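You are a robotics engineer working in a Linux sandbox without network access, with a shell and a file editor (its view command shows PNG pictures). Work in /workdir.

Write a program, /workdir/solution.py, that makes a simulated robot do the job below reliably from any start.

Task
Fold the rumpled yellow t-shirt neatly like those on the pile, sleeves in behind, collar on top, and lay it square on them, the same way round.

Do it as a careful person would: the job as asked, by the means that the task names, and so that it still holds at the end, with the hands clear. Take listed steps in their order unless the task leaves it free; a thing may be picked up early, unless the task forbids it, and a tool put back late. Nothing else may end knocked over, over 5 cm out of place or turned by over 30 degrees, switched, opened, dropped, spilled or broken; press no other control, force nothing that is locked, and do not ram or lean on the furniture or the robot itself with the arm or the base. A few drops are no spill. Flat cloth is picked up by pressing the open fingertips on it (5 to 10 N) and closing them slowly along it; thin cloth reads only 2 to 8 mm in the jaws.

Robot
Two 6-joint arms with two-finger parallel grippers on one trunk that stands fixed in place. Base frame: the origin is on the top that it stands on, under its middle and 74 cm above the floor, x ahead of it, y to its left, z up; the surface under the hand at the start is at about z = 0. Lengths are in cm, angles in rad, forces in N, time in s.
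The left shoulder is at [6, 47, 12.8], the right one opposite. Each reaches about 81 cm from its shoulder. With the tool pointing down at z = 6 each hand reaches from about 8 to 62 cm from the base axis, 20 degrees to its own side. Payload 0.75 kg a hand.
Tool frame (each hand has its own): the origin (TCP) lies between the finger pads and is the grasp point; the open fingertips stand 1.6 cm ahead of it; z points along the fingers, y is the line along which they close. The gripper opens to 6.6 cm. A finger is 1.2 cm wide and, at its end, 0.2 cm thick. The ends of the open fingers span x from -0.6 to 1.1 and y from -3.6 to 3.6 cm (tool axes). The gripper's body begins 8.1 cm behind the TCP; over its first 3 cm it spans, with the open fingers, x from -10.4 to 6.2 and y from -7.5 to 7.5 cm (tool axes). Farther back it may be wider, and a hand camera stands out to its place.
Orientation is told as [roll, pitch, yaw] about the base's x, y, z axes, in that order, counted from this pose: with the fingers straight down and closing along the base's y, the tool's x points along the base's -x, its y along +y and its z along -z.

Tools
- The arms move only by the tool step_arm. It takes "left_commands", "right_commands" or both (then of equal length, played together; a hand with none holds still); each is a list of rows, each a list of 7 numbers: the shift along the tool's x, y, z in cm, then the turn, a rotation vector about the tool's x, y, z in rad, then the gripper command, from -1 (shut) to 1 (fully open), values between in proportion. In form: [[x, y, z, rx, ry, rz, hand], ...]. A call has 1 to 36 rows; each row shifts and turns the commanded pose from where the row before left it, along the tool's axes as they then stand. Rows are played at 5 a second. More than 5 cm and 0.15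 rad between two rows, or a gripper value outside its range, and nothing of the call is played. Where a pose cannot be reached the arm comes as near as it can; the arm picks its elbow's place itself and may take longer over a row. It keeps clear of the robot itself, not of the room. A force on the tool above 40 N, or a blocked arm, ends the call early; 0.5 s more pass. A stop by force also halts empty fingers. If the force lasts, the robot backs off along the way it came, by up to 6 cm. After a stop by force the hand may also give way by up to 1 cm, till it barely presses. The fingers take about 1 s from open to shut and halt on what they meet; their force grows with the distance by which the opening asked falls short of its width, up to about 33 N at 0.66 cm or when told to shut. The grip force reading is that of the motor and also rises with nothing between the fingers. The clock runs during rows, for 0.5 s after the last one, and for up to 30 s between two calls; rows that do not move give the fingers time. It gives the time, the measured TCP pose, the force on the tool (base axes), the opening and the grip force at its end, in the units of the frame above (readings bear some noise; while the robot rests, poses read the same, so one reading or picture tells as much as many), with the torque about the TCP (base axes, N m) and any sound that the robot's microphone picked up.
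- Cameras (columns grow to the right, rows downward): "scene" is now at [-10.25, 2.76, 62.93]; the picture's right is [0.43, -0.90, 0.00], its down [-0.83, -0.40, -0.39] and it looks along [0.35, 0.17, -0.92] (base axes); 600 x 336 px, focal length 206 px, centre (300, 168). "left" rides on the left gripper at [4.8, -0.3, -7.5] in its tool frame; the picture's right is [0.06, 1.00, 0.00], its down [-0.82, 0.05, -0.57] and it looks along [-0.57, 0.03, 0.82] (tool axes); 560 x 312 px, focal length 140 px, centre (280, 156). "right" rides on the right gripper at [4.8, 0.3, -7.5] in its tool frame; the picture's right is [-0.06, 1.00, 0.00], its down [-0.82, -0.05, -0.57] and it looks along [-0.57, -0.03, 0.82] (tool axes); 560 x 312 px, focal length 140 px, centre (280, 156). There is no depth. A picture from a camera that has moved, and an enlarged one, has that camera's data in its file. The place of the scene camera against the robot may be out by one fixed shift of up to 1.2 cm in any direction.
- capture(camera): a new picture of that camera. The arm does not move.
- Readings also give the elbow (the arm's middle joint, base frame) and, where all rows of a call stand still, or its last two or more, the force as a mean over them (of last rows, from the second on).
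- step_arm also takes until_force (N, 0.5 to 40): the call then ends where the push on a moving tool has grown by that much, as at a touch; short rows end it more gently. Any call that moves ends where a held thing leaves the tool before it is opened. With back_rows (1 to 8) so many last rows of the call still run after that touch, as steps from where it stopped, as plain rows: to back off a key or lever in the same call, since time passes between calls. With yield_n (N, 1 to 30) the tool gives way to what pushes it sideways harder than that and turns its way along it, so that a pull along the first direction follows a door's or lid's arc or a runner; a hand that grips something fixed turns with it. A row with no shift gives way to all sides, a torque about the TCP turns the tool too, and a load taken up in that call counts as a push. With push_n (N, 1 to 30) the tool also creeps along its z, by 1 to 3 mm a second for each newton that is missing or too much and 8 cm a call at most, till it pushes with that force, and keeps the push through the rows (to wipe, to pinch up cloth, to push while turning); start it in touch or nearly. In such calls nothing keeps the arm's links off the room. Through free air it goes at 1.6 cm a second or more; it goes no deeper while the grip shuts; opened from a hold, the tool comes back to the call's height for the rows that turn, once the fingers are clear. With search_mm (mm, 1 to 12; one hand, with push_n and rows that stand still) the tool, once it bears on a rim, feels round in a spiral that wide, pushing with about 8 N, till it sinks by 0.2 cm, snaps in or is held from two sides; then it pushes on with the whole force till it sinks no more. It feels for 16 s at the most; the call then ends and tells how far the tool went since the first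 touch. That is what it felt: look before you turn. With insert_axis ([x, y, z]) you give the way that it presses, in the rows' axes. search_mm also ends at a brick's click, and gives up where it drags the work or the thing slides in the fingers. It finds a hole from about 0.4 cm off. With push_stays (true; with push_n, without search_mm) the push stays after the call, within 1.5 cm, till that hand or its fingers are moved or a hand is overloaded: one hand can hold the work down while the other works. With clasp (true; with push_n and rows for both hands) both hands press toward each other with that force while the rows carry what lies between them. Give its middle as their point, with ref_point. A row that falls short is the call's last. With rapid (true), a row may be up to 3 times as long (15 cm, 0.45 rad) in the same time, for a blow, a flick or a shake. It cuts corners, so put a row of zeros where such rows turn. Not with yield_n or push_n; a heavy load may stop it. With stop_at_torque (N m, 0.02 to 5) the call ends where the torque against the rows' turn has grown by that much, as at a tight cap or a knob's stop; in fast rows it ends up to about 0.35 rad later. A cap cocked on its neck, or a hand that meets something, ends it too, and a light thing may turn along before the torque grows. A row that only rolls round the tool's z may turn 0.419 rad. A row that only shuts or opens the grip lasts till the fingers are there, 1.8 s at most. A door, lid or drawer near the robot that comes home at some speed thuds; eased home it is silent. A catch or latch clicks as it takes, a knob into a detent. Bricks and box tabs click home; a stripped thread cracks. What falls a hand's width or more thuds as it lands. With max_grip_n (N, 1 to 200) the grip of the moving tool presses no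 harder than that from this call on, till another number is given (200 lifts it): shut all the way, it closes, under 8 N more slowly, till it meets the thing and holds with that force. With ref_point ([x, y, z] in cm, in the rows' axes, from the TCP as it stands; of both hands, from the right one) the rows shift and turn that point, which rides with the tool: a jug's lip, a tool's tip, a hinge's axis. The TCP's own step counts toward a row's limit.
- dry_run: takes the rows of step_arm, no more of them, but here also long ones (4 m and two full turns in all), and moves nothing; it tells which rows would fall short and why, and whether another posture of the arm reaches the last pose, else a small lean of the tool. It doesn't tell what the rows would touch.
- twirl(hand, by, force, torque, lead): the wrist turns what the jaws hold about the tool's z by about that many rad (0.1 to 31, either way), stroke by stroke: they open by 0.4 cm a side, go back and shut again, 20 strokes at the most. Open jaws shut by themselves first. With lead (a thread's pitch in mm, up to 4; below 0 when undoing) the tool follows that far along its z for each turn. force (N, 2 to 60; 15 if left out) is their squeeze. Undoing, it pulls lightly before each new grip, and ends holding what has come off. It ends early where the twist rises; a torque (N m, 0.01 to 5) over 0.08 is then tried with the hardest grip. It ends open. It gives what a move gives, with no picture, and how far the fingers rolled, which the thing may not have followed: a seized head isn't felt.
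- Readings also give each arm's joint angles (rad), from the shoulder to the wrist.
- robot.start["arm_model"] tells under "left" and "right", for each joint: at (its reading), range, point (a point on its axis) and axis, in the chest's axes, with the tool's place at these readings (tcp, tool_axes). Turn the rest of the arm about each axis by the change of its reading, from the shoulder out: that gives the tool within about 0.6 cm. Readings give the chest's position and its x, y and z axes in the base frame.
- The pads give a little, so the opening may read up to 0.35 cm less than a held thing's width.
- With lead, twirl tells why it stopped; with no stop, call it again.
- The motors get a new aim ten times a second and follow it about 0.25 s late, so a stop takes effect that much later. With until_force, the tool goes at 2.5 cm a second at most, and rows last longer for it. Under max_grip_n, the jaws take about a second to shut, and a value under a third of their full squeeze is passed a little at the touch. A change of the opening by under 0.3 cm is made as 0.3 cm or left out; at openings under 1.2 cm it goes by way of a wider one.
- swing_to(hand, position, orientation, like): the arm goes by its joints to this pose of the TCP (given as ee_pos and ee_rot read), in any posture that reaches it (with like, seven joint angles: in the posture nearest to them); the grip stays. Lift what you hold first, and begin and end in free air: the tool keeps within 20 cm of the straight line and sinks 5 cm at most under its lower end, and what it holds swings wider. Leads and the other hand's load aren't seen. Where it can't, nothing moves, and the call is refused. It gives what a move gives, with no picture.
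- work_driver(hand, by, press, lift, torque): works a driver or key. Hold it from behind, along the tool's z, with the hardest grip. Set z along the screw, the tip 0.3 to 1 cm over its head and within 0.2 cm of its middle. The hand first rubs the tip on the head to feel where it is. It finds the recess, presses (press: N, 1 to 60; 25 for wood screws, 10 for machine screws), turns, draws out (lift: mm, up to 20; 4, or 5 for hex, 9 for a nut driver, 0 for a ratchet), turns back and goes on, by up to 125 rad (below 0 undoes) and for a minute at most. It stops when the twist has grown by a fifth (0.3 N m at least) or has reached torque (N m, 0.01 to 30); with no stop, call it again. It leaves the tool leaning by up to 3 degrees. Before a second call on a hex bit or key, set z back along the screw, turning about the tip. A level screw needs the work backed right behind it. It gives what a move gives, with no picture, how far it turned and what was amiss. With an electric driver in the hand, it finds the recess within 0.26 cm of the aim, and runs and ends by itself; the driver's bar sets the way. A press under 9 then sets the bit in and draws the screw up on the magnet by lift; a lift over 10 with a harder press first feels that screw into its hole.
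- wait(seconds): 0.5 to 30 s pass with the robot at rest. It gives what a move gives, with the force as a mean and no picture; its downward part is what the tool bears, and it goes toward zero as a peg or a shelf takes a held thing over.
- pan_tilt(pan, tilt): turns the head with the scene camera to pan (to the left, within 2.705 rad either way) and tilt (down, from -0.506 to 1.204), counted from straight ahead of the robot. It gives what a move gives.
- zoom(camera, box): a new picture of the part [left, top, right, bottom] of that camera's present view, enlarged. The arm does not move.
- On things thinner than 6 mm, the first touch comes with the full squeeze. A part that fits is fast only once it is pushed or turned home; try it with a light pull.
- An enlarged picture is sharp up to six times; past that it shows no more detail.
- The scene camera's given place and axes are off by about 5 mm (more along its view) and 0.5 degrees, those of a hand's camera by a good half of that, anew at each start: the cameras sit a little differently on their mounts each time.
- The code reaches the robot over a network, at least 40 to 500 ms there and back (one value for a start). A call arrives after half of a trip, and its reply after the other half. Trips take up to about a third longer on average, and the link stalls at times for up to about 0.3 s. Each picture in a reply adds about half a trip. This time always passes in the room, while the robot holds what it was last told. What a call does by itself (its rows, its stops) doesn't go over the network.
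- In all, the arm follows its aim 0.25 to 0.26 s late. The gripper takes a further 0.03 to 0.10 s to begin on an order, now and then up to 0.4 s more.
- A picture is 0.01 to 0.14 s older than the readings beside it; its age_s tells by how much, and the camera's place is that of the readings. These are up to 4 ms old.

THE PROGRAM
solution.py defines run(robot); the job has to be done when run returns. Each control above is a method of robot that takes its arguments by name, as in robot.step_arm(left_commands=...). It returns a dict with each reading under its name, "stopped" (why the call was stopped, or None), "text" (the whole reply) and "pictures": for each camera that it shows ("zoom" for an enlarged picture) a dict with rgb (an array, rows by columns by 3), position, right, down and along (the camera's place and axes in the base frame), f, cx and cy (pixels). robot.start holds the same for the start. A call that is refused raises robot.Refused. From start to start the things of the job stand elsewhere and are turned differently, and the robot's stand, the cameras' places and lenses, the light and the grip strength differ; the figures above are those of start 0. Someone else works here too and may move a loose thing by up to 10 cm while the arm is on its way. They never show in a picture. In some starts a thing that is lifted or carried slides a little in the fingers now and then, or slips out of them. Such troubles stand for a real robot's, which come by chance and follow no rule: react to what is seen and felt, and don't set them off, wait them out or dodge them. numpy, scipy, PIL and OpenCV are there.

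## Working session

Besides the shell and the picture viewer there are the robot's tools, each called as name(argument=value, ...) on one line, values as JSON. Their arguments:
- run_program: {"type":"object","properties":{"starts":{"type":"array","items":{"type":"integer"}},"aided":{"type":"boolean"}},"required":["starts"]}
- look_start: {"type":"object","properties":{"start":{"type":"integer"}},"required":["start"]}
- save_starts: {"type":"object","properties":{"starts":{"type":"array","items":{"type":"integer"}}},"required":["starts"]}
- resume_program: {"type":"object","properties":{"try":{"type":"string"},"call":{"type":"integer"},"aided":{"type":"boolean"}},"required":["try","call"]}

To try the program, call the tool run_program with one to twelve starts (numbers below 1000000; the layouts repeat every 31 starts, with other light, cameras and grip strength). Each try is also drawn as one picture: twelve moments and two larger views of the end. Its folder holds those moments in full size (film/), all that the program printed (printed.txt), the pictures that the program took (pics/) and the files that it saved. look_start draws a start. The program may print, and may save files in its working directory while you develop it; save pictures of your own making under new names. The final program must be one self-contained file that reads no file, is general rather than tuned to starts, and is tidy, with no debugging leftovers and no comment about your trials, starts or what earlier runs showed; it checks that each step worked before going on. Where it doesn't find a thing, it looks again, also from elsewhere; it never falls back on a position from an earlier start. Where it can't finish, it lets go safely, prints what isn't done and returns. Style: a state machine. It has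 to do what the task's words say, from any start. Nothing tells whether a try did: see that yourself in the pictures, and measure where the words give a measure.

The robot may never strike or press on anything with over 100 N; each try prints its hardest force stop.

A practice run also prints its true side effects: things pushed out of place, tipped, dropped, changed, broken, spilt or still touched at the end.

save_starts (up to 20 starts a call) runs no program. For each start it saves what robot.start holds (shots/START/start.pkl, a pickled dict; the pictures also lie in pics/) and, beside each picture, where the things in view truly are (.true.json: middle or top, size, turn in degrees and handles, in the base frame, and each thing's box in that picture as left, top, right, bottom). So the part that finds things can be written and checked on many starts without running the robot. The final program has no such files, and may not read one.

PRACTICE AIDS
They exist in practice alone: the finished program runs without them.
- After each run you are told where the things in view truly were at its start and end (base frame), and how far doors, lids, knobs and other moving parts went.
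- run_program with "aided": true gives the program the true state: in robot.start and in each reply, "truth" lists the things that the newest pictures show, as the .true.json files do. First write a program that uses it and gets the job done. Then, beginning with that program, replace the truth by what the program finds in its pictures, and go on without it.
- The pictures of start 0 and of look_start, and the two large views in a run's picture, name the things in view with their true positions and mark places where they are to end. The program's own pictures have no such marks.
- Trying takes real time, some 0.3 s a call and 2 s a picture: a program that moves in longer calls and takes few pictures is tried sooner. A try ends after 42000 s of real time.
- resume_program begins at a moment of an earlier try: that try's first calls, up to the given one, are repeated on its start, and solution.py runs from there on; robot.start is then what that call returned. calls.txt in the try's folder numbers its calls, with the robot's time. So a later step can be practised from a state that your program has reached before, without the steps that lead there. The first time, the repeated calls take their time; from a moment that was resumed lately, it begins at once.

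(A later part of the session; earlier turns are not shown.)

```bash
cd /workdir; sed -n 290,540p src/i_job.py
```

```text
                                 self.collar.angle - QUARTER + heading(inwards), strictness=2))
        return self._lay_sheet(State.LAY_BY_SHOULDERS, pinches, face_up)

    def lay_by_hem(self):
        """Hangs the shirt from the corners of its hem and lays it down face up."""
        _, frame, width = self.hem
        face_up = self.sight.area_of(self.sight.print, frame, (0, LENGTH - PRINT_DEPTH), (9, 9)) > 10
        pinches = [Pinch(frame.world((way * (width / 2 - 2.3), 1.7)), frame.angle, strictness=3) for way in (1, -1)]
        return self._lay_sheet(State.LAY_BY_HEM, pinches, face_up)

    def _lay_sheet(self, move, pinches, face_up):
        """Lifts the shirt by two pinches, the first on its right as it lies, and draws it out over the table."""
        spot, way = (SHOULDER_SPOT, 1) if move is State.LAY_BY_SHOULDERS else (CORNER_SPOT, -1)
        options = []
        for hand in SIDES:
            starts = dict(zip((hand, OTHER[hand]), pinches if face_up else pinches[::-1]))
            points = {side: pinch.point for side, pinch in starts.items()}
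            cost, frame = self.survey.sheet(spot, hand)
            cost += pair_cost({side: point[:2] for side, point in points.items()})
            ends = {side: frame.world(end) for side, end in across(spot, hand).items()}
            options.append((cost, (starts, hang_and_lay(points, ends, way * frame.v, SHEET_SLOPE), 0.7), frame))
        plan, frame = self._cheapest(options)
        self.hands.pinch(plan.starts, 3.2)
        self.last_move, self.laid_in, self.lays = move, frame, self.lays + 1
        self.hands.carry(plan.legs[0], 4.0, rest=3)
        self.hands.carry(plan.legs[1], 3.5)
        if face_up:
            self.hands.set_down(0.3)
            self.hands.spread_and_let_go(SIDES, 3.5)
        else:
            self.hands.let_go(SIDES, 3.2)
        return State.ASSESS

    # ---- folding

    def _crease_ends(self, way, top, hem, inset=3.0):
        """Where to pinch a crease that lies so far out at the shoulder and at the hem, in the trunk's frame."""
        shoulder = np.clip(self.trunk.top_at(way * top) - 2.0, TOP_PINCH - 1.5, TOP_PINCH + 0.8)
        return np.array([way * top, shoulder]), np.array([way * hem, self.trunk.hem.at(way * hem) + inset])

    def _hem_crease(self, way):
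        """How far out a side is to be creased at the hem, so that a pleat in the cloth cannot widen the strip."""
        return HEM_CREASE - np.clip(HALF_WIDTH - self.trunk.reach(way, -40), 0, 2)

    def fold_first_side(self):
        """Hangs the shirt from the crease of one side and lays it down over that side and its sleeve."""
        trunk, options = self.trunk, []
        for (way, top_hand), (cost, frame) in self.survey.strips.items():
            if way not in self.sides_to_fold:
                continue
            if way in self.folded:
                top, hem = self._crease_ends(way, trunk.reach(way, -5) - 1.2, trunk.reach(way, -40) - 1.2)
            else:
                top, hem = self._crease_ends(way, CREASE + self.FIRST_MARGINS[0], self._hem_crease(way) + self.FIRST_MARGINS[1])
            points = {top_hand: trunk.frame.world(top), OTHER[top_hand]: trunk.frame.world(hem)}
            spots = fold_spots(way, top_hand)
            spots[top_hand][1] += self.STRETCH / 2
            spots[OTHER[top_hand]][1] = spots[top_hand][1] - max(np.linalg.norm(top - hem), 35.5) - self.STRETCH
            pinches = {side: Pinch(point, trunk.frame.angle + QUARTER, strictness=8) for side, point in points.items()}
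            legs = hang_and_lay({side: pinch.point for side, pinch in pinches.items()},
                                {side: frame.world(spot) for side, spot in spots.items()}, way * frame.u, FIRST_FOLD_SLOPE)
            options.append((cost + pair_cost(points), (pinches, legs, 3.0), way, frame))
        plan, way, frame = self._cheapest(options)
        self.hands.pinch(plan.starts, self.FOLD_OPENING, ridges=2)
        self.last_move, self.folded, self.laid_in = State.FOLD_FIRST_SIDE, (way,), frame
        self.hands.carry(plan.legs[0], 3.5, rest=3)
        self.hands.lay(plan.legs[1], 2.8)
        self.hands.let_go(SIDES, self.RELEASE, self.SWEEP * way * frame.u)
        return State.ASSESS

    def fold_second_side(self):
        """Lifts the other crease just so far that its side swings under, and sets it down again."""
        trunk, first = self.trunk, self.folded[0]
        way, frame = -first, self.trunk.frame
        top = (3 * CREASE - trunk.reach(first, -5)) / 2
        ends = self._crease_ends(way, top + self.SECOND_MARGINS[0], self._hem_crease(way) + self.SECOND_MARGINS[1], 2.3)
        shifts = [np.array([-way * self.SLACK, end * 0.4 * self.STRETCH]) for end in (1, -1)]
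        options = []
        for spots, shift, scale in zip(both_ways(*ends), both_ways(*shifts), both_ways(1.0, self.HEM_RISE)):
            points = {side: frame.world(spot) for side, spot in spots.items()}
            pinches = {side: Pinch(point, frame.angle + QUARTER, strictness=8) for side, point in points.items()}
            legs = [{side: lay_points(frame.world(spots[side] + shift[side]), way * frame.u, (profile - (0, 1)) * scale[side] + (0, 1))
                     for side in SIDES} for profile in (SECOND_FOLD_RISE, SECOND_FOLD_SLOPE)]
            options.append((pair_cost(points), (pinches, legs, 3.0)))
        plan, = self._cheapest(options)
        self.hands.pinch(plan.starts, self.FOLD_OPENING, ridges=2)
        self.last_move, self.folded, self.laid_in = State.FOLD_SECOND_SIDE, (first, way), frame
        self.hands.carry(plan.legs[0], 2.8, rest=2)
        self.hands.lay(plan.legs[1], 2.5)
        self.hands.let_go(SIDES, self.RELEASE, self.SWEEP * way * frame.u)
        return State.ASSESS

    def _inside_creases(self, level, inset):
        """Spots so far inside the two creases at this level, shared out between the hands as the pile needs it."""
        return {side: self.trunk.edge_at(way, level) - (way * inset, 0) for side, way in self.survey.edge_of.items()}

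    def _abreast(self, frame, half_span, profile):
        """The ways on which the hands, to either side of a frame's middle line, follow a profile to its origin."""
        return {side: lay_points(frame.world((way * half_span, 0)), frame.v, profile) for side, way in self.survey.edge_of.items()}

    def fold_in_half(self):
        """Lifts the strip's middle and draws it over the hem, so that the hem's half rolls under the collar's."""
        frame, spots = self.trunk.frame, self._inside_creases(-self.trunk.length / 2 - self.HALF_SURPLUS, self.HALF_INSET)
        ends = {side: frame.world(spot + (0.3 * np.sign(spot[0]), -HALF_FOLD_TRAVEL)) for side, spot in spots.items()}
        legs = [{side: lay_points(ends[side], -frame.v, profile) for side in SIDES} for profile in (HALF_FOLD_RISE, HALF_FOLD_SLOPE)]
        pinches = {side: Pinch(frame.world(spot), frame.angle, 0.5, 12) for side, spot in spots.items()}
        plan, = self._cheapest([(0, (pinches, legs, 4.0))])
        self.hands.pinch(plan.starts, self.HALF_OPENING, ridges=1.8)
        self.last_move, self.laid_in, self.scoops = State.FOLD_IN_HALF, frame, 0
        self.hands.carry(plan.legs[0], 2.5)
        self.hands.lay(plan.legs[1], 2.8, exact=2)
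        self.hands.let_go(SIDES, self.RELEASE + 0.7, -self.SWEEP * frame.v)
        return State.ASSESS

    def _shifts(self):
        """For each hand, the best shift by which it could draw the folded shirt towards its own side: (cost, shift)."""
        trunk, best = self.trunk, {}
        creases, middles = (self._inside_creases(level, 0) for level in (GRIP_FROM_FOLD - trunk.length, -trunk.length / 2))
        for side, way in self.survey.edge_of.items():
            shifts = np.array([(way * pull, slant * pull) for pull in range(3, 15) for slant in np.linspace(-0.8, 0.8, 9)])
            costs = 1.5 + 0.1 * np.linalg.norm(shifts, axis=1) + self.survey.packet(trunk.frame, creases, shifts)
            costs += np.max([self.survey.shifted(trunk.frame, share * shifts).room_to_scoop(middles[side]) for share in (0, 0.5, 1)], 0)
            best[side] = costs.min(), shifts[costs.argmin()]
        return best

    def _edge_grips(self, level):
        """Where the hands are to pin the folded shirt as they scoop up its creases at this level."""
        frame = self.trunk.frame
        return {side: Pinch(frame.world(spot), heading(-self.survey.edge_of[side] * frame.u), 0.8)
                for side, spot in self._inside_creases(level, self.hands.SCOOP_DEPTH).items()}

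    def shift_packet(self):
        """Draws the folded shirt by one crease to where both hands have room beside it."""
        frame, grips, options = self.trunk.frame, self._edge_grips(-self.trunk.length / 2), []
        for side, (cost, shift) in self._shifts().items():
            start = grips[side].point
            end = start + at_height(frame.world(shift) - frame.origin, 0.0)
            drag = np.array([start + 1.5 * UP, end + 1.5 * UP, end + 0.5 * UP])
            options.append((cost, ({side: grips[side]}, [{side: drag}], self.survey.edge_of), side))
        plan, side = self._cheapest(options, EdgePlan)
        self.scoops += 1
        if self.hands.scoop(side, *plan.starts[side]):
            start, axes = plan.starts[side]
            self.hands.carry({side: [(self.arms.aim[side][0] + point - start, axes) for point, _ in plan.legs[0][side]]}, 2.0)
        self.hands.slide_out([side])
        return State.ASSESS

    def _landings(self, starts, half_span, level):
        """Ways from these points onto the pile: (cost, legs, droop). A short run, or an aim off its middle, spares reach."""
        pile = self.eyes.pile.frame
        far = max(SIDES, key=lambda side: np.linalg.norm(SHOULDER[side][:2] - pile.origin))
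        for cost, run, miss in self.LANDINGS:
            aim = pile.moved((0, level) + miss * unit(pile.local(SHOULDER[far])))
            lay = self._abreast(aim, half_span, PACKET_SLOPE * (run, 1) + (0, Pile.HEIGHT))
            legs = [lift_points(starts, {side: way[0] for side, way in lay.items()}, 4), {side: way[1:] for side, way in lay.items()}]
            yield cost, legs, self.DROOP * run ** 2

    def lay_on_pile(self):
        """Lifts the folded shirt by its creases near the fold and lays it on the pile, collar first."""
        trunk, grip_level, edge_of = self.trunk, GRIP_FROM_FOLD - self.trunk.length, self.survey.edge_of
        grips, spots = self._edge_grips(grip_level), self._inside_creases(grip_level, self.hands.SCOOP_DEPTH)
        half_span = abs(spots["left"][0] - spots["right"][0]) / 2 + self.SPREAD
        level = (trunk.length - trunk.top) / 2 + grip_level
        heights = np.linspace(4, PACKET_SLOPE[0, 1] + Pile.HEIGHT - 2, 3)
        rise = self._abreast(trunk.frame.moved(sum(spots.values()) / 2), half_span, np.stack([-0.012 * heights ** 2, heights], -1))
        landings = self._landings({side: way[-1] for side, way in rise.items()}, half_span, level)
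        plan, = self._cheapest([(cost, (grips, [rise, *legs], edge_of, droop)) for cost, legs, droop in landings], EdgePlan)
        for count, side in enumerate(SIDES, 1):
            if not self.hands.scoop(side, *plan.starts[side]):
                self.scoops += 1
                self.hands.slide_out(SIDES[:count])
                return State.ASSESS
        self.last_move, self.folded = State.LAY_ON_PILE, ()
        self.hands.carry(plan.legs[0], 3.0, rest=2)
        planned_for = self.eyes.pile
        self.eyes.capture()
        self.eyes.find_pile(0.35)
        if self.eyes.pile.shift_from(planned_for) > 2.0:
            landings = self._landings({side: self.arms.aim[side][0] for side in SIDES}, half_span, level)
            plan, = self._cheapest([(cost, (self.arms.aim, legs, edge_of, droop, plan.seats)) for cost, legs, droop in landings], EdgePlan)
        else:
            self.eyes.pile = planned_for
        self.hands.carry(plan.legs[-2], 2.6, rest=3)
        self.hands.lay(plan.legs[-1], 2.6, exact=len(PACKET_SLOPE) - 1)
        self.hands.settle({side: poses[-1][0] for side, poses in plan.legs[-1].items()})
        self.hands.slide_out(SIDES)
        return State.CHECK_PILE

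    def check_pile(self):
        """Looks whether the shirt lies smooth and square on the pile; if not, it is begun afresh while there is time."""
        self.hands.park()
        self.eyes.capture()
        beside = self.eyes.find_shirt()
        if beside is not None and beside.silhouette.area > 200:
            return State.ASSESS
        self.sight = self.eyes.look_at_pile(self.TOP_HEIGHT)
        if self.sight is None:
            raise Setback("the pile does not show")
        if self.sight.print_middle is not None and max(self._faults_on_pile()) < 1:
            return State.DONE
        return State.GIVE_UP if self._late() else State.TAKE_OFF_PILE

    def _faults_on_pile(self):
        """How far the top shirt is warped, shifted, turned and beyond the pile's edges; 1 is as much as will do."""
        pile, silhouette = self.eyes.pile, self.sight.silhouette
        mark, warp = self.sight.fit_print(pile.frame.angle)
        room = self.eyes.shadow(pile.corners(0.25, self.TOP_HEIGHT - 0.5), silhouette.grid, self.TOP_HEIGHT)
        return [warp / 0.36, *np.abs(pile.frame.local(mark.origin) - self.TOP_PRINT) / (2.0, 2.2),
                abs(mark.angle - pile.frame.angle) / 0.25, room.distance(silhouette.outline).max() / 2.3]

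    # ---- ending

    def _free_hands(self):
        """Sets down what hangs from the hands, opens them and takes them to their rest."""
        arms = self.arms
        arms.resync()
        holding = [side for side in SIDES if arms.holds_cloth(side) and arms.place(side)[2] > 17]
        spot = self.survey.floor.middle if self.survey is not None else None
        keeper = min(holding, key=lambda side: reach_cost(side, spot), default=None)
        for side in sorted(SIDES, key=lambda side: side == keeper):
            if side == keeper:
                with contextlib.suppress(Setback):
                    self.hands.go({side: outward(side, at_height(spot, max(arms.place(side)[2], 30)), 0.5)})
                    arms.move({side: [(at_height(spot, 9), None)]})
                arms.resync()
            self.hands.withdraw(side)

    def recover(self):
        self._free_hands()
        if not self.eyes.calibrated:
            return State.CALIBRATE
        return State.CHECK_PILE if self.last_move is State.LAY_ON_PILE else State.ASSESS

    def done(self):
        print("The shirt lies folded on the pile.")

    def give_up(self):
        try:
            if any(self.arms.holds_cloth(side) for side in SIDES):
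                self._free_hands()
        except (Setback, self.robot.Refused) as setback:
            print(f"The hands could not be cleared: {setback}")
        print("Not done: the shirt does not lie neatly folded on the pile.")


def run(robot):
    Job(robot).run()
```

```bash
cd /workdir; cat dev/variants.py dev/layer.py dev/puppet.py dev/build.py
```

```text
BASE = dict(air=0, verbose=1, TIME_LIMIT=210, LAST_RESTART=300, MOST_SETBACKS=3)
VAR = {k: dict(DROOP=1.05) for k in (8, 15, 26, 4, 12)}


# ================================================================ development layer
import json, os, re, sys, time, traceback
np.set_printoptions(precision=1, suppress=True, linewidth=220)


class Spy:
    def __init__(S, r): S.r = r; S.start = r.start; S.Refused = r.Refused; S.n = 0; S.t = r.start.get('time', 0); S.last = None; S.truth = None; S.times = open('times.txt', 'w')
    def __getattr__(S, k):
        f = getattr(S.r, k)
        def g(**a):
            t = time.time(); o = f(**a); S.n += 1; dt = time.time() - t
            S.times.write('%d %s %d %.1f %.0f\n' % (S.n, k, len(a.get('left_commands') or a.get('right_commands') or ()), o.get('time', S.t) - S.t, dt)); S.times.flush()
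            if dt > 330: print('   SLOW', S.n, k, '%.1f s sim %.0f s real' % (o.get('time', S.t) - S.t, dt), flush=True)
            S.t = o.get('time', S.t)
            if k in ('capture', 'zoom') and o.get('truth'):
                S.truth = [t for t in o['truth'] if t.get('name') == 'yellow t-shirt']
                with open('truth.txt', 'a') as fh: fh.write('%d %s\n' % (S.n, json.dumps([t for t in o['truth'] if 't-shirt' in t.get('name', '')])))
            if k in ('step_arm', 'swing_to'):
                S.last = o; extra = [l for l in o.get('text', '').split('\n') if not re.match(r'(time|left_|right_|chest|head|left joints|right joints)', l)]
                if extra: print('   TEXT', S.n, ' / '.join(extra)[:330], flush=True)
            return o
        return g


class Canvas:
    def __init__(S, view, frame, half=32, ppc=7, z=0.4):
        S.f = frame; S.half = half; S.ppc = ppc; t = (np.arange(2 * half * ppc) + .5) / ppc - half
        S.im = view.sample(view.rgb, at_height(S.f.world(np.stack(np.meshgrid(t, -t), -1)), z))[..., ::-1].copy()
    def px(S, p): l = S.f.local(p); return np.round(np.stack([l[..., 0] + S.half, S.half - l[..., 1]], -1) * S.ppc - .5).astype(np.int32)
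    def dot(S, p, col, r=3):
        for q in np.atleast_2d(S.px(np.array(p))): cv2.circle(S.im, tuple(map(int, q)), r, col, -1)


class DevHands(Hands):
    def logged(S, f, poses, thick, *args):
        a = S.arms; j = S.job; S.L = {s: [] for s in poses}; flush = a.flush; t = j.robot.t
        def logged():
            flush()
            for s, (p, _) in poses.items():
                shut = a.opening[s] == 0
                S.L[s].append('z%.1f F%.0f' % (a.place(s)[2], a.reading[s + '_ft_force'][2]) + (' e%s W%.2f' % ((a.place(s) - p)[:2], a.width(s)) if shut else ''))
        a.flush = logged
        try: return f(poses, *args)
        finally:
            a.flush = flush
            for s, (p, A) in poses.items():
                print('     press %s r=%.0f tilt=%.0f' % (s[0], np.linalg.norm((p - SHOULDER[s])[:2]), np.degrees(np.linalg.norm(lean_of(A)))), '>'.join(S.L[s]), '%.0fs' % (j.robot.t - t), flush=True)
                j.dots.append((a.place(s), (0, 0, 255)))
    def pinch(S, poses, opening, ridges=1): S.logged(super().pinch, poses, False, opening, ridges)
    def scoop(S, side, point, axes): return S.logged(lambda poses: Hands.scoop(S, side, point, axes), {side: (point, axes)}, True)
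    def carry(S, leg, speed, rest=0):
        a = S.arms; j = S.job; late = j.last_move is State.LAY_ON_PILE and len(leg) == 2
        if j.V.get('verbose'):
            c = [max(float(pose_costs(s, *leg[s][k], j.eyes.pile, leg[OTHER[s]][k][0] if len(leg) == 2 else None)) for s in leg) for k in range(len(next(iter(leg.values()))))]
            if max(c) > 6: print('     costs', np.round(c))
        super().carry(leg, speed, rest)
        if j.V.get('verbose') == 1: print('     carry', j.clock(), ' | '.join('%s %s lag%s w%.2f q%s' % (s[0], a.place(s), a.lag(s), a.width(s), np.array(a.reading[s + '_joint angles'])[[0, 1, 3, 4, 5, 6]]) for s in leg))
        if late and not j.puppet:
            q = (a.place('left') + a.place('right')) / 2; j.snap('held', at_height(q, q[2] / 2 + 2), max(22, q[2] * .7))
            j.truth(j.laid_in if j.last_move is State.FOLD_IN_HALF else Frame(q[:2], heading(a.place('left') - a.place('right')) + QUARTER * j.survey.edge_of['left']), q)
    def lay(S, leg, speed, exact=1):
        super().lay(leg, speed, exact); a = S.arms; j = S.job
        print('     laid', j.clock(), ' | '.join('%s err%s w%.2f' % (s[0], a.place(s) - leg[s][-1][0], a.width(s)) for s in leg), flush=True); j.dots = j.dots[-2:] * (j.last_move is State.FOLD_SECOND_SIDE) + [(a.place(s), (255, 0, 0)) for s in leg]


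class Dev(Job):
    def __init__(S, robot, V, puppet=None):
        super().__init__(Spy(robot)); S.V = V; S.hands = DevHands(S.arms); S.hands.job = S; S.t0 = time.time(); S.k = 0; S.dots = []; S.puppet = puppet
        for k, v in V.items():
            for o in (S, S.hands):
                if hasattr(o, k): setattr(o, k, v)
            if k in globals(): globals()[k] = np.array(v) if isinstance(v, list) else v
        find = S.eyes.find_pile
        def logged(*a):
            p = S.eyes.pile; e = find(*a); d = S.eyes.pile.shift_from(p) if p else 0
            if a or d > .5 or e > .3: print('   find_pile err %.2f shift %.1f' % (e, d))
            return e
        S.eyes.find_pile = logged
        for st in State: setattr(S, st.value, S.wrap(st, getattr(S, st.value)))
    def truth(S, F, hands=None):
        L = lambda p: '(%.1f %.1f %.1f)' % (*F.local(p), p[2])
        for t in S.robot.truth or []: print('       truth', '' if hands is None else 'hands' + L(hands), 'neck', L(t['neck']) if 'neck' in t else '', 'own', ' '.join(map(L, t.get('own_corners', []))), 'top', t.get('top_z'), 'open', t.get('lies_open'), '' if hands is not None else 'corners ' + ' '.join(map(L, t.get('corners', []))), flush=True)
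    def clock(S): return '[%d] %.0fs/%.0f' % (S.robot.n, S.robot.t, time.time() - S.t0)
    def wrap(S, st, f):
        def g():
            if st is not State.ASSESS: print(S.clock(), st.name, flush=True)
            try: r = f()
            except (Setback, S.robot.Refused):
                a = S.arms; print('   SETBACK', S.clock(), ' | '.join('%s %s w%.2f q%s' % (s[0], a.place(s), a.width(s), np.array(a.reading[s + '_joint angles'])[[0, 1, 3, 4, 5, 6]]) for s in SIDES), flush=True)
                if not S.puppet: S.snap('setback')
                raise
            if S.puppet: S.puppet.after(st, S)
            return r
        return g
    def save(S, tag, im): S.k += 1; cv2.imwrite(f'd{S.k:02d}_{tag}.png', im)
    def snap(S, tag, pt=None, m=20, hands=()):
        e = S.eyes
        if pt is None: S.save(tag, S.robot.capture(camera='scene')['pictures']['scene']['rgb'][:, 130:470, ::-1].copy())
        else: S.save(tag, e.enlarge(np.array([pt + m * UP * .7, pt - m * UP * .7]), m * .6)['rgb'][:, 132:468, ::-1].copy())
        for s in hands: S.save(tag + '_' + s, S.robot.capture(camera=s)['pictures'][s]['rgb'][:, 100:460, ::-1].copy())
    def calibrate(S):
        if S.puppet: S.eyes.turn_head(); S.hands.go(Hands.REST, dict.fromkeys(SIDES, 0.0)); S.eyes.calibrated = True; return State.ASSESS
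        r = super().calibrate(); print('   cal', [round(float(x), 4) for x in S.eyes.correction]); return r
    def _cheapest(S, options, kind=Plan):
        t = time.process_time()
        try: best = super()._cheapest(options, kind)
        except OutOfReach:
            print('   no plan', [(round(float(o[0]), 1), round(kind(S.eyes.pile, *o[1]).cost, 1)) for o in options]); raise
        S.plan = p = best[0]
        def tell(s, k):
            (q, R), (o, _) = ([p.starts[x], *(l[x][-1] for l in p.legs)][k] for x in (s, OTHER[s] if len(p.starts) == 2 else s))
            if kind is Plan or len(p.starts) == 1: return round(math.degrees(yaw_of(R))), round(math.degrees(np.linalg.norm(lean_of(R))))
            e = S.survey.edge_of[s]; sw, seat = p.seats[s]; B = turn(-heading(o - q) * UP) @ R @ seat.T; a = Rotation.from_matrix(B).as_euler('XZY', degrees=True)
            return '%.0f/%.0f/%.0f' % (-a[2] + 32, -e * a[0], -e * a[1]) if k else 'sw%.0f' % math.degrees(sw)
        print('   plan', [round(float(o[0]), 1) for o in options], round(p.cost, 1), *(['droop %.2f' % p.droop] if kind is EdgePlan else []), [(x.world((0, -21)).round().tolist(), round(math.degrees(x.angle))) if isinstance(x, Frame) else x for x in best[1:]],
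              {s[0]: [tell(s, k) for k in range(len(p.legs) + 1)] for s in p.starts}, '%.1fs' % (time.process_time() - t), flush=True)
        if S.puppet: S.puppet.planned(S, best)
        return best
    def _judge_packet(S):
        r = super()._judge_packet(); t = S.trunk
        if t is not None and t.length < 30: print('   packet', r, 'stay %.1f' % S.survey.packet(t.frame, S._inside_creases(GRIP_FROM_FOLD - t.length, 0), np.zeros((1, 2)))[0], {s: (round(float(c), 1), d) for s, (c, d) in S._shifts().items()})
        return r
    def _draw_trail(S, c):
        r = super()._draw_trail(c)
        if S.puppet: S.puppet.trail(*r)
        return r
    def assess(S):
        S.trunk = None; folded = S.folded; first = S.survey is None; r = super().assess(); s = S.sight; t = S.trunk
        if first: print('   pile', S.eyes.pile.frame.origin, '%.0f' % math.degrees(S.eyes.pile.frame.angle), 'strips', {f'{k[0]}{k[1][0]}': (round(c, 1), F.world((0, -21)).round().tolist(), round(math.degrees(F.angle))) for k, (c, F) in S.survey.strips.items()})
        o = '%s look area %.0f print %.0f' % (S.clock(), s.silhouette.area, len(s.print) / 36)
        if not S.folded: o += ' collar %.2f hems %s' % (likely_collars(s.silhouette)[0][0], [round(h[0], 1) for h in likely_hems(s.silhouette)[:2]])
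        if t: o += ' | folded %s len %.1f top %.1f hem(r %.2f s %.2f) ' % (folded, t.length, t.top, t.hem.roughness, t.hem.slope) + ' '.join('side%d(%.1f..%.1f r %.2f b %.1f%s)' % (w, t.reach(w, -5), t.reach(w, -40), e.roughness, e.bulge, '' if e.seen else ' unseen') for w, e in t.sides.items()) + ' print %s wr %.0f' % (t.frame.local(s.print_middle), s.wrinkles(t))
        print(o, flush=True)
        if t: S.truth(t.frame)
        if t:
            C = Canvas(s.view, t.frame.moved((0, -21)), 26, 9, .8) if t.length > 28 else Canvas(s.view, t.frame.moved((0, -11)), 18, 13, 1.3)
            for u in (-9, 9): C.dot(t.frame.world([(u, v) for v in range(-44, 3, 3)]), (255, 255, 255), 1)
            C.dot(t.frame.origin, (0, 255, 0), 2)
        else: C = Canvas(s.view, Frame(s.silhouette.centre, 0))
        for p, c in S.dots[-4:]: C.dot(p[:2], c)
        S.dots = []; S.save('look_' + r.value, C.im); S.dump(folded); return r
    def dump(S, folded):
        F = S.laid_in; d = dict(correction=S.eyes.correction.tolist(), last_move=S.last_move and S.last_move.name, folded=list(folded), laid_in=F and [*F.origin.tolist(), F.angle], lays=S.lays, shakes=S.shakes)
        with open('states.txt', 'a') as fh: fh.write('%d %r\n' % (S.robot.n, d))
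    def load(S, d):
        S.eyes.correction = np.array(d['correction']); S.eyes.calibrated = True; S.last_move = d['last_move'] and State[d['last_move']]; S.folded = tuple(d['folded']); S.lays = d.get('lays', 0); S.shakes = d.get('shakes', 0)
        S.laid_in = d['laid_in'] and Frame(d['laid_in'][:2], d['laid_in'][2])
        for s in SIDES: S.arms.swing(s, *S.arms.aim[s])
        if 'pile' in d: S.eyes.pile = Pile(Frame(d['pile'][:2], d['pile'][2]))
        return State[d.get('state', 'ASSESS')]
    def check_pile(S):
        if S.puppet: S.hands.park(); return State.DONE
        S.sight = None; r = super().check_pile(); e = S.eyes; Pf = e.pile.frame
        if S.sight is not None:
            C = Canvas(S.sight.view, Pf, 20, 11, 8.4); C.dot(resampled(e.pile.corners()[:4, :2], 1.5), (0, 0, 255), 1); S.save('end', C.im)
            S.truth(Pf); print('   END pile', [round(float(x), 2) for x in (*Pf.origin, Pf.angle)], r, S.sight.print_middle is not None and np.round(S._faults_on_pile(), 2).tolist())
        with open('states.txt', 'a') as fh: fh.write('%d %r\n' % (S.robot.n, dict(correction=e.correction.tolist(), last_move='LAY_ON_PILE', folded=[], laid_in=None, pile=[*Pf.origin.tolist(), Pf.angle], state='CHECK_PILE')))
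        return r
    def done(S):
        super().done()
        if not S.puppet:
            with contextlib.suppress(Setback, S.robot.Refused):
                s = 'left' if S.eyes.pile.frame.origin[1] > 0 else 'right'; q = at_height(S.eyes.pile.frame.origin, 7); S.hands.go({s: outward(s, q + at_height(17 * unit((SHOULDER[s] - q)[:2]), 12), .7)})
                S.save('side', S.robot.capture(camera=s)['pictures'][s]['rgb'][:, 124:436, ::-1].copy()); S.hands.park()


def run(robot):
    out = sys.stdout; sys.stdout = open('log.txt', 'w'); no = int((re.findall(r'start(\d+)', os.getcwd()) or [0])[-1]); V = {**BASE, **VAR.get(no % 31, {})}; print(VAR.get(no % 31))
    puppet = Puppet(robot, True, V) if V.get('air') else None; job = Dev(puppet or robot, V, puppet)
    try: job.run(job.load(V['resume']) if V.get('resume') else State.CALIBRATE)
    except Exception: traceback.print_exc(file=sys.stdout); print('CRASH', job.clock())
    print('FINISHED', job.clock(), 'setbacks', job.setbacks); sys.stdout.flush(); sys.stdout = out


class Puppet:
    """Paints a make-believe shirt into the pictures and lifts low poses clear of the real one."""
    def __init__(S, r, air, V):
        S.r = r; S.air = air; S.V = V; S.Refused = r.Refused; S.shape = None; S.mark = None; S.cmd = {}; S.shut = {}; S.start = S.fix(dict(r.start)); S.heap = None
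        for s in SIDES: S.sync(s, S.start)
    def up(S, p): return p + UP * 9 * np.clip(1 - p[2] / 25, 0, 1) * S.air
    def down(S, p): return p - UP * 9 * np.clip(1 - (p[2] - 9) / 16, 0, 1) * S.air
    def axes(S, o, s): return Rotation.from_euler('xyz', o[s + '_ee_rot']).as_matrix() @ TOOL_DOWN
    def sync(S, s, o): S.cmd[s] = np.array(o[s + '_ee_pos'], float), S.axes(o, s)
    def fix(S, o):
        for s in SIDES:
            if s + '_ee_pos' in o: o[s + '_ee_pos'] = S.down(np.array(o[s + '_ee_pos'], float)).tolist()
            if S.shut.get(s) and s + '_grip_width' in o: o[s + '_grip_width'] = 1.2
        return o
    def pan_tilt(S, **k): return S.fix(S.r.pan_tilt(**k))
    def wait(S, **k):
        o = S.fix(S.r.wait(**k))
        for s in SIDES: S.sync(s, o)
        return o
    def swing_to(S, **k):
        o = S.fix(S.r.swing_to(**k)); S.cmd[k['hand']] = np.array(k['position']), Rotation.from_euler('xyz', k['orientation']).as_matrix() @ TOOL_DOWN; return o
    def step_arm(S, **k):
        for s in SIDES:
            rows = []
            for r in k.get(s + '_commands', []):
                p, R = S.cmd[s]; q = p + R @ r[:3]; d = R.T @ (S.up(q) - S.up(p)); rows.append([*d.tolist(), *r[3:]]); S.cmd[s] = q, R @ turn(r[3:6]); S.shut[s] = r[6] == -1
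            if rows: k[s + '_commands'] = rows
        return S.fix(S.r.step_arm(**k))
    def paint(S, p):
        p = dict(p); v = View(p); im = v.rgb.copy()
        if S.shape is not None:
            m = widened(yellow(im) & ~v.covered_by(S.pile.corners(1.2)), 9) & ~v.covered_by(S.pile.corners(1.2)); ring = widened(m, 15) & ~m & ~v.covered_by(S.pile.corners(1.2))
            if m.any(): im[widened(m, 9) & ~v.covered_by(S.pile.corners(1.2))] = np.median(im[ring], 0)
            for poly in S.shape: cv2.fillPoly(im, [np.round(16 * (v.pixel(at_height(poly, .5)) - .5)).astype(np.int32)], (220, 170, 50), cv2.LINE_AA, 4)
            off = S.table.top.distance(v.on_plane(np.stack(np.indices(im.shape[:2])[::-1], -1) + .5, .5 * UP, UP)) > 0.2; im[off] = v.rgb[off]
            if S.mark is not None: cv2.fillPoly(im, [v.pixel(at_height(S.mark + 4.4 * direction(np.linspace(0, 6.28, 30)), .5)).astype(np.int32)], (200, 60, 120))
        p['rgb'] = im; return p
    def capture(S, **k): o = S.fix(S.r.capture(**k)); o['pictures'] = {c: S.paint(p) for c, p in o['pictures'].items()}; return o
    def zoom(S, **k): o = S.fix(S.r.zoom(**k)); o['pictures'] = {c: S.paint(p) for c, p in o['pictures'].items()}; return o
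    def planned(S, job, best): S.pile = job.eyes.pile; S.table = job.eyes.table
    def trail(S, side, F): S.first = side; S.mark = None; S.shape = [F.world([(-1, 0), (1, 0), (7, -25), (5, -41), (0, -45), (-7, -30)])]
    def after(S, st, job):
        G = job.laid_in; O = resampled(OUTLINE, .4)
        if st is State.SHAKE_OUT:
            e = {s: job.plan.legs[-1][s][-1][0][:2] for s in SIDES}; a, b = e[S.first], e[OTHER[S.first]]; back = unit(job.plan.legs[-1][S.first][0][0][:2] - a)
            g = 1 if np.cross(at_height(b - a, 0), at_height(back, 0))[2] > 0 else -1; c, h = np.array([-23. * g, -12]), np.array([13.5 * g, -41.5])
            F = Frame((0, 0), heading(b - a) - heading(Frame((0, 0), 0).world(h - c))); F = Frame((a + b) / 2 - F.world((c + h) / 2), F.angle); W = F.world(O); d = (W - a) @ back
            S.shape = [W - np.minimum(d, 0)[:, None] * back, W - (np.maximum(d, 0) + 2 * np.minimum(d, 0))[:, None] * back]; S.mark = F.world((0, -12)) if g > 0 else None; S.flip = g < 0
        elif st in (State.LAY_BY_SHOULDERS, State.LAY_BY_HEM):
            if st is State.LAY_BY_SHOULDERS and (S.flip or S.V.get('hem')): O[:, 1] = np.minimum(O[:, 1], -4)
            S.shape = [G.world(O)]; S.mark = G.world((0, -14.6))
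        elif st in (State.FOLD_FIRST_SIDE, State.FOLD_SECOND_SIDE):
            for w in job.folded: O[:, 0] = w * np.minimum(w * O[:, 0], 9.0 + O[:, 1] / 33)
            S.shape = [G.world(O)]; S.mark = G.world((0, -14.6))
        elif st is State.FOLD_IN_HALF:
            O[:, 0] = np.clip(O[:, 0], -9.2, 9.2); O[:, 1] = np.maximum(O[:, 1], -21.5); G = G.moved((0, -HALF_FOLD_TRAVEL)); S.shape = [G.world(O)]; S.mark = G.world((0, -14.6))
        elif st is State.SHIFT_PACKET:
            (s, w), = job.plan.legs[0].items(); d = (w[-1][0] - job.plan.starts[s][0])[:2]; S.shape = [S.shape[0] + d]; S.mark = S.mark + d
        elif st in (State.LAY_ON_PILE,): S.shape = []; S.mark = None
import glob,sys
s=''.join(open(f).read() for f in sorted(glob.glob('/workdir/src/*.py')))
open('/workdir/dev/sol.py','w').write(s)
d=s+''.join(open('/workdir/dev/'+f).read() for f in('layer.py','puppet.py','variants.py'))
open('/workdir/dev/devsol.py','w').write(d)
if 'dev' in sys.argv: open('/workdir/solution.py','w').write(d)
if 'final' in sys.argv: open('/workdir/solution.py','w').write(s)
```

```bash
cd /workdir; grep -h "TEXT" runs/02[4-7]_start*/log.txt | cut -c1-420 | sed 's/TEXT [0-9]*//' | sort | uniq -c | sort -rn | head -20; grep -n -B3 -A6 "out of reach" runs/027_start35/log.txt | cut -c1-330 | head -40; ls runs/027_start35; tail -5 runs/027_start35/calls.txt | cut -c1-300
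```

```text
      1     stopped in row 7 (right hand): the held thing left the tool; the commanded pose is now the measured one
      1     right hand out of reach, approached as far as the arm can: row 5 (row 5: joint 5 at its end (1 is at the shoulder); short by 0.3 cm and 0.122 rad)
      1     right hand out of reach, approached as far as the arm can: row 4 (row 4: the arm can't take that pose from this posture; short by 0.4 cm and 0.035 rad)
      1     right hand out of reach, approached as far as the arm can: row 3 (row 3: joint 5 at its end (1 is at the shoulder); short by 0.2 cm and 0.07 rad)
      1     right hand out of reach, approached as far as the arm can: row 2 (row 2: the arm can't take that pose from this posture; short by 0.9 cm and 0.122 rad)
      1     right hand out of reach, approached as far as the arm can: row 10 (row 10: the arm can't take that pose from this posture; short by 0.5 cm and 0.035 rad)
      1     right hand out of reach, approached as far as the arm can: row 10 (row 10: joint 5 at its end (1 is at the shoulder); short by 0.5 cm and 0.14 rad)
28-   plan [18.3, 59.8, 19.6, 114.6] 4.5 [1, ([39.0, 14.0], 38)] {'l': [(-21, 35), (28, 12), (28, 24)], 'r': [(-1, 15), (48, 96), (48, 12)]} 0.5s
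29-     press l r=68 tilt=35 z2.9 F2>z1.0 F12>z1.0 F11 e[ 0.4 -0.1] W0.31 8s
30-     press r r=55 tilt=15 z2.7 F3>z0.4 F9>z0.3 F10 e[0.2 0.4] W0.56 8s
31:   TEXT 61 right hand out of reach, approached as far as the arm can: row 4 (row 4: the arm can't take that pose from this posture; short by 0.4 cm and 0.035 rad)
32-   SETBACK [61] 104s/2692 l [34.7 49.3 35. ] w0.28 q[-0.2 -0.2  1.4  0.2  1.9  0.3] | r [ 5.2 27.7 33.3] w0.24 q[ 1.6  0.7  0.9 -0.8  0.1  1.6]
33-fold_first_side: a hand fell short of its pose
34-[62] 104s/2696 RECOVER
35-[75] 122s/3338 look area 338 print 7 collar 0.42 hems []
36-[75] 122s/3338 SHAKE_OUT
37-   plan [22.2, 22.2] 0.4 ['left', ([30.0, 22.0], 45)] {'l': [(-72, 20), (-62, 72), (-52, 12)]} 0.2s
calls.txt
d01_look_shake_out.png
d02_look_lay_by_shoulders.png
d03_look_fold_first_side.png
d04_setback.png
d05_look_shake_out.png
d06_look_shake_out.png
d07_look_shake_out.png
d08_look_give_up.png
film
film.png
log.txt
pics
printed.txt
solution.py
states.txt
times.txt
truth.txt
141 242.7 s step_arm
142 244.7 s step_arm
143 248.2 s step_arm
144 248.3 s capture
145 248.6 s zoom
```

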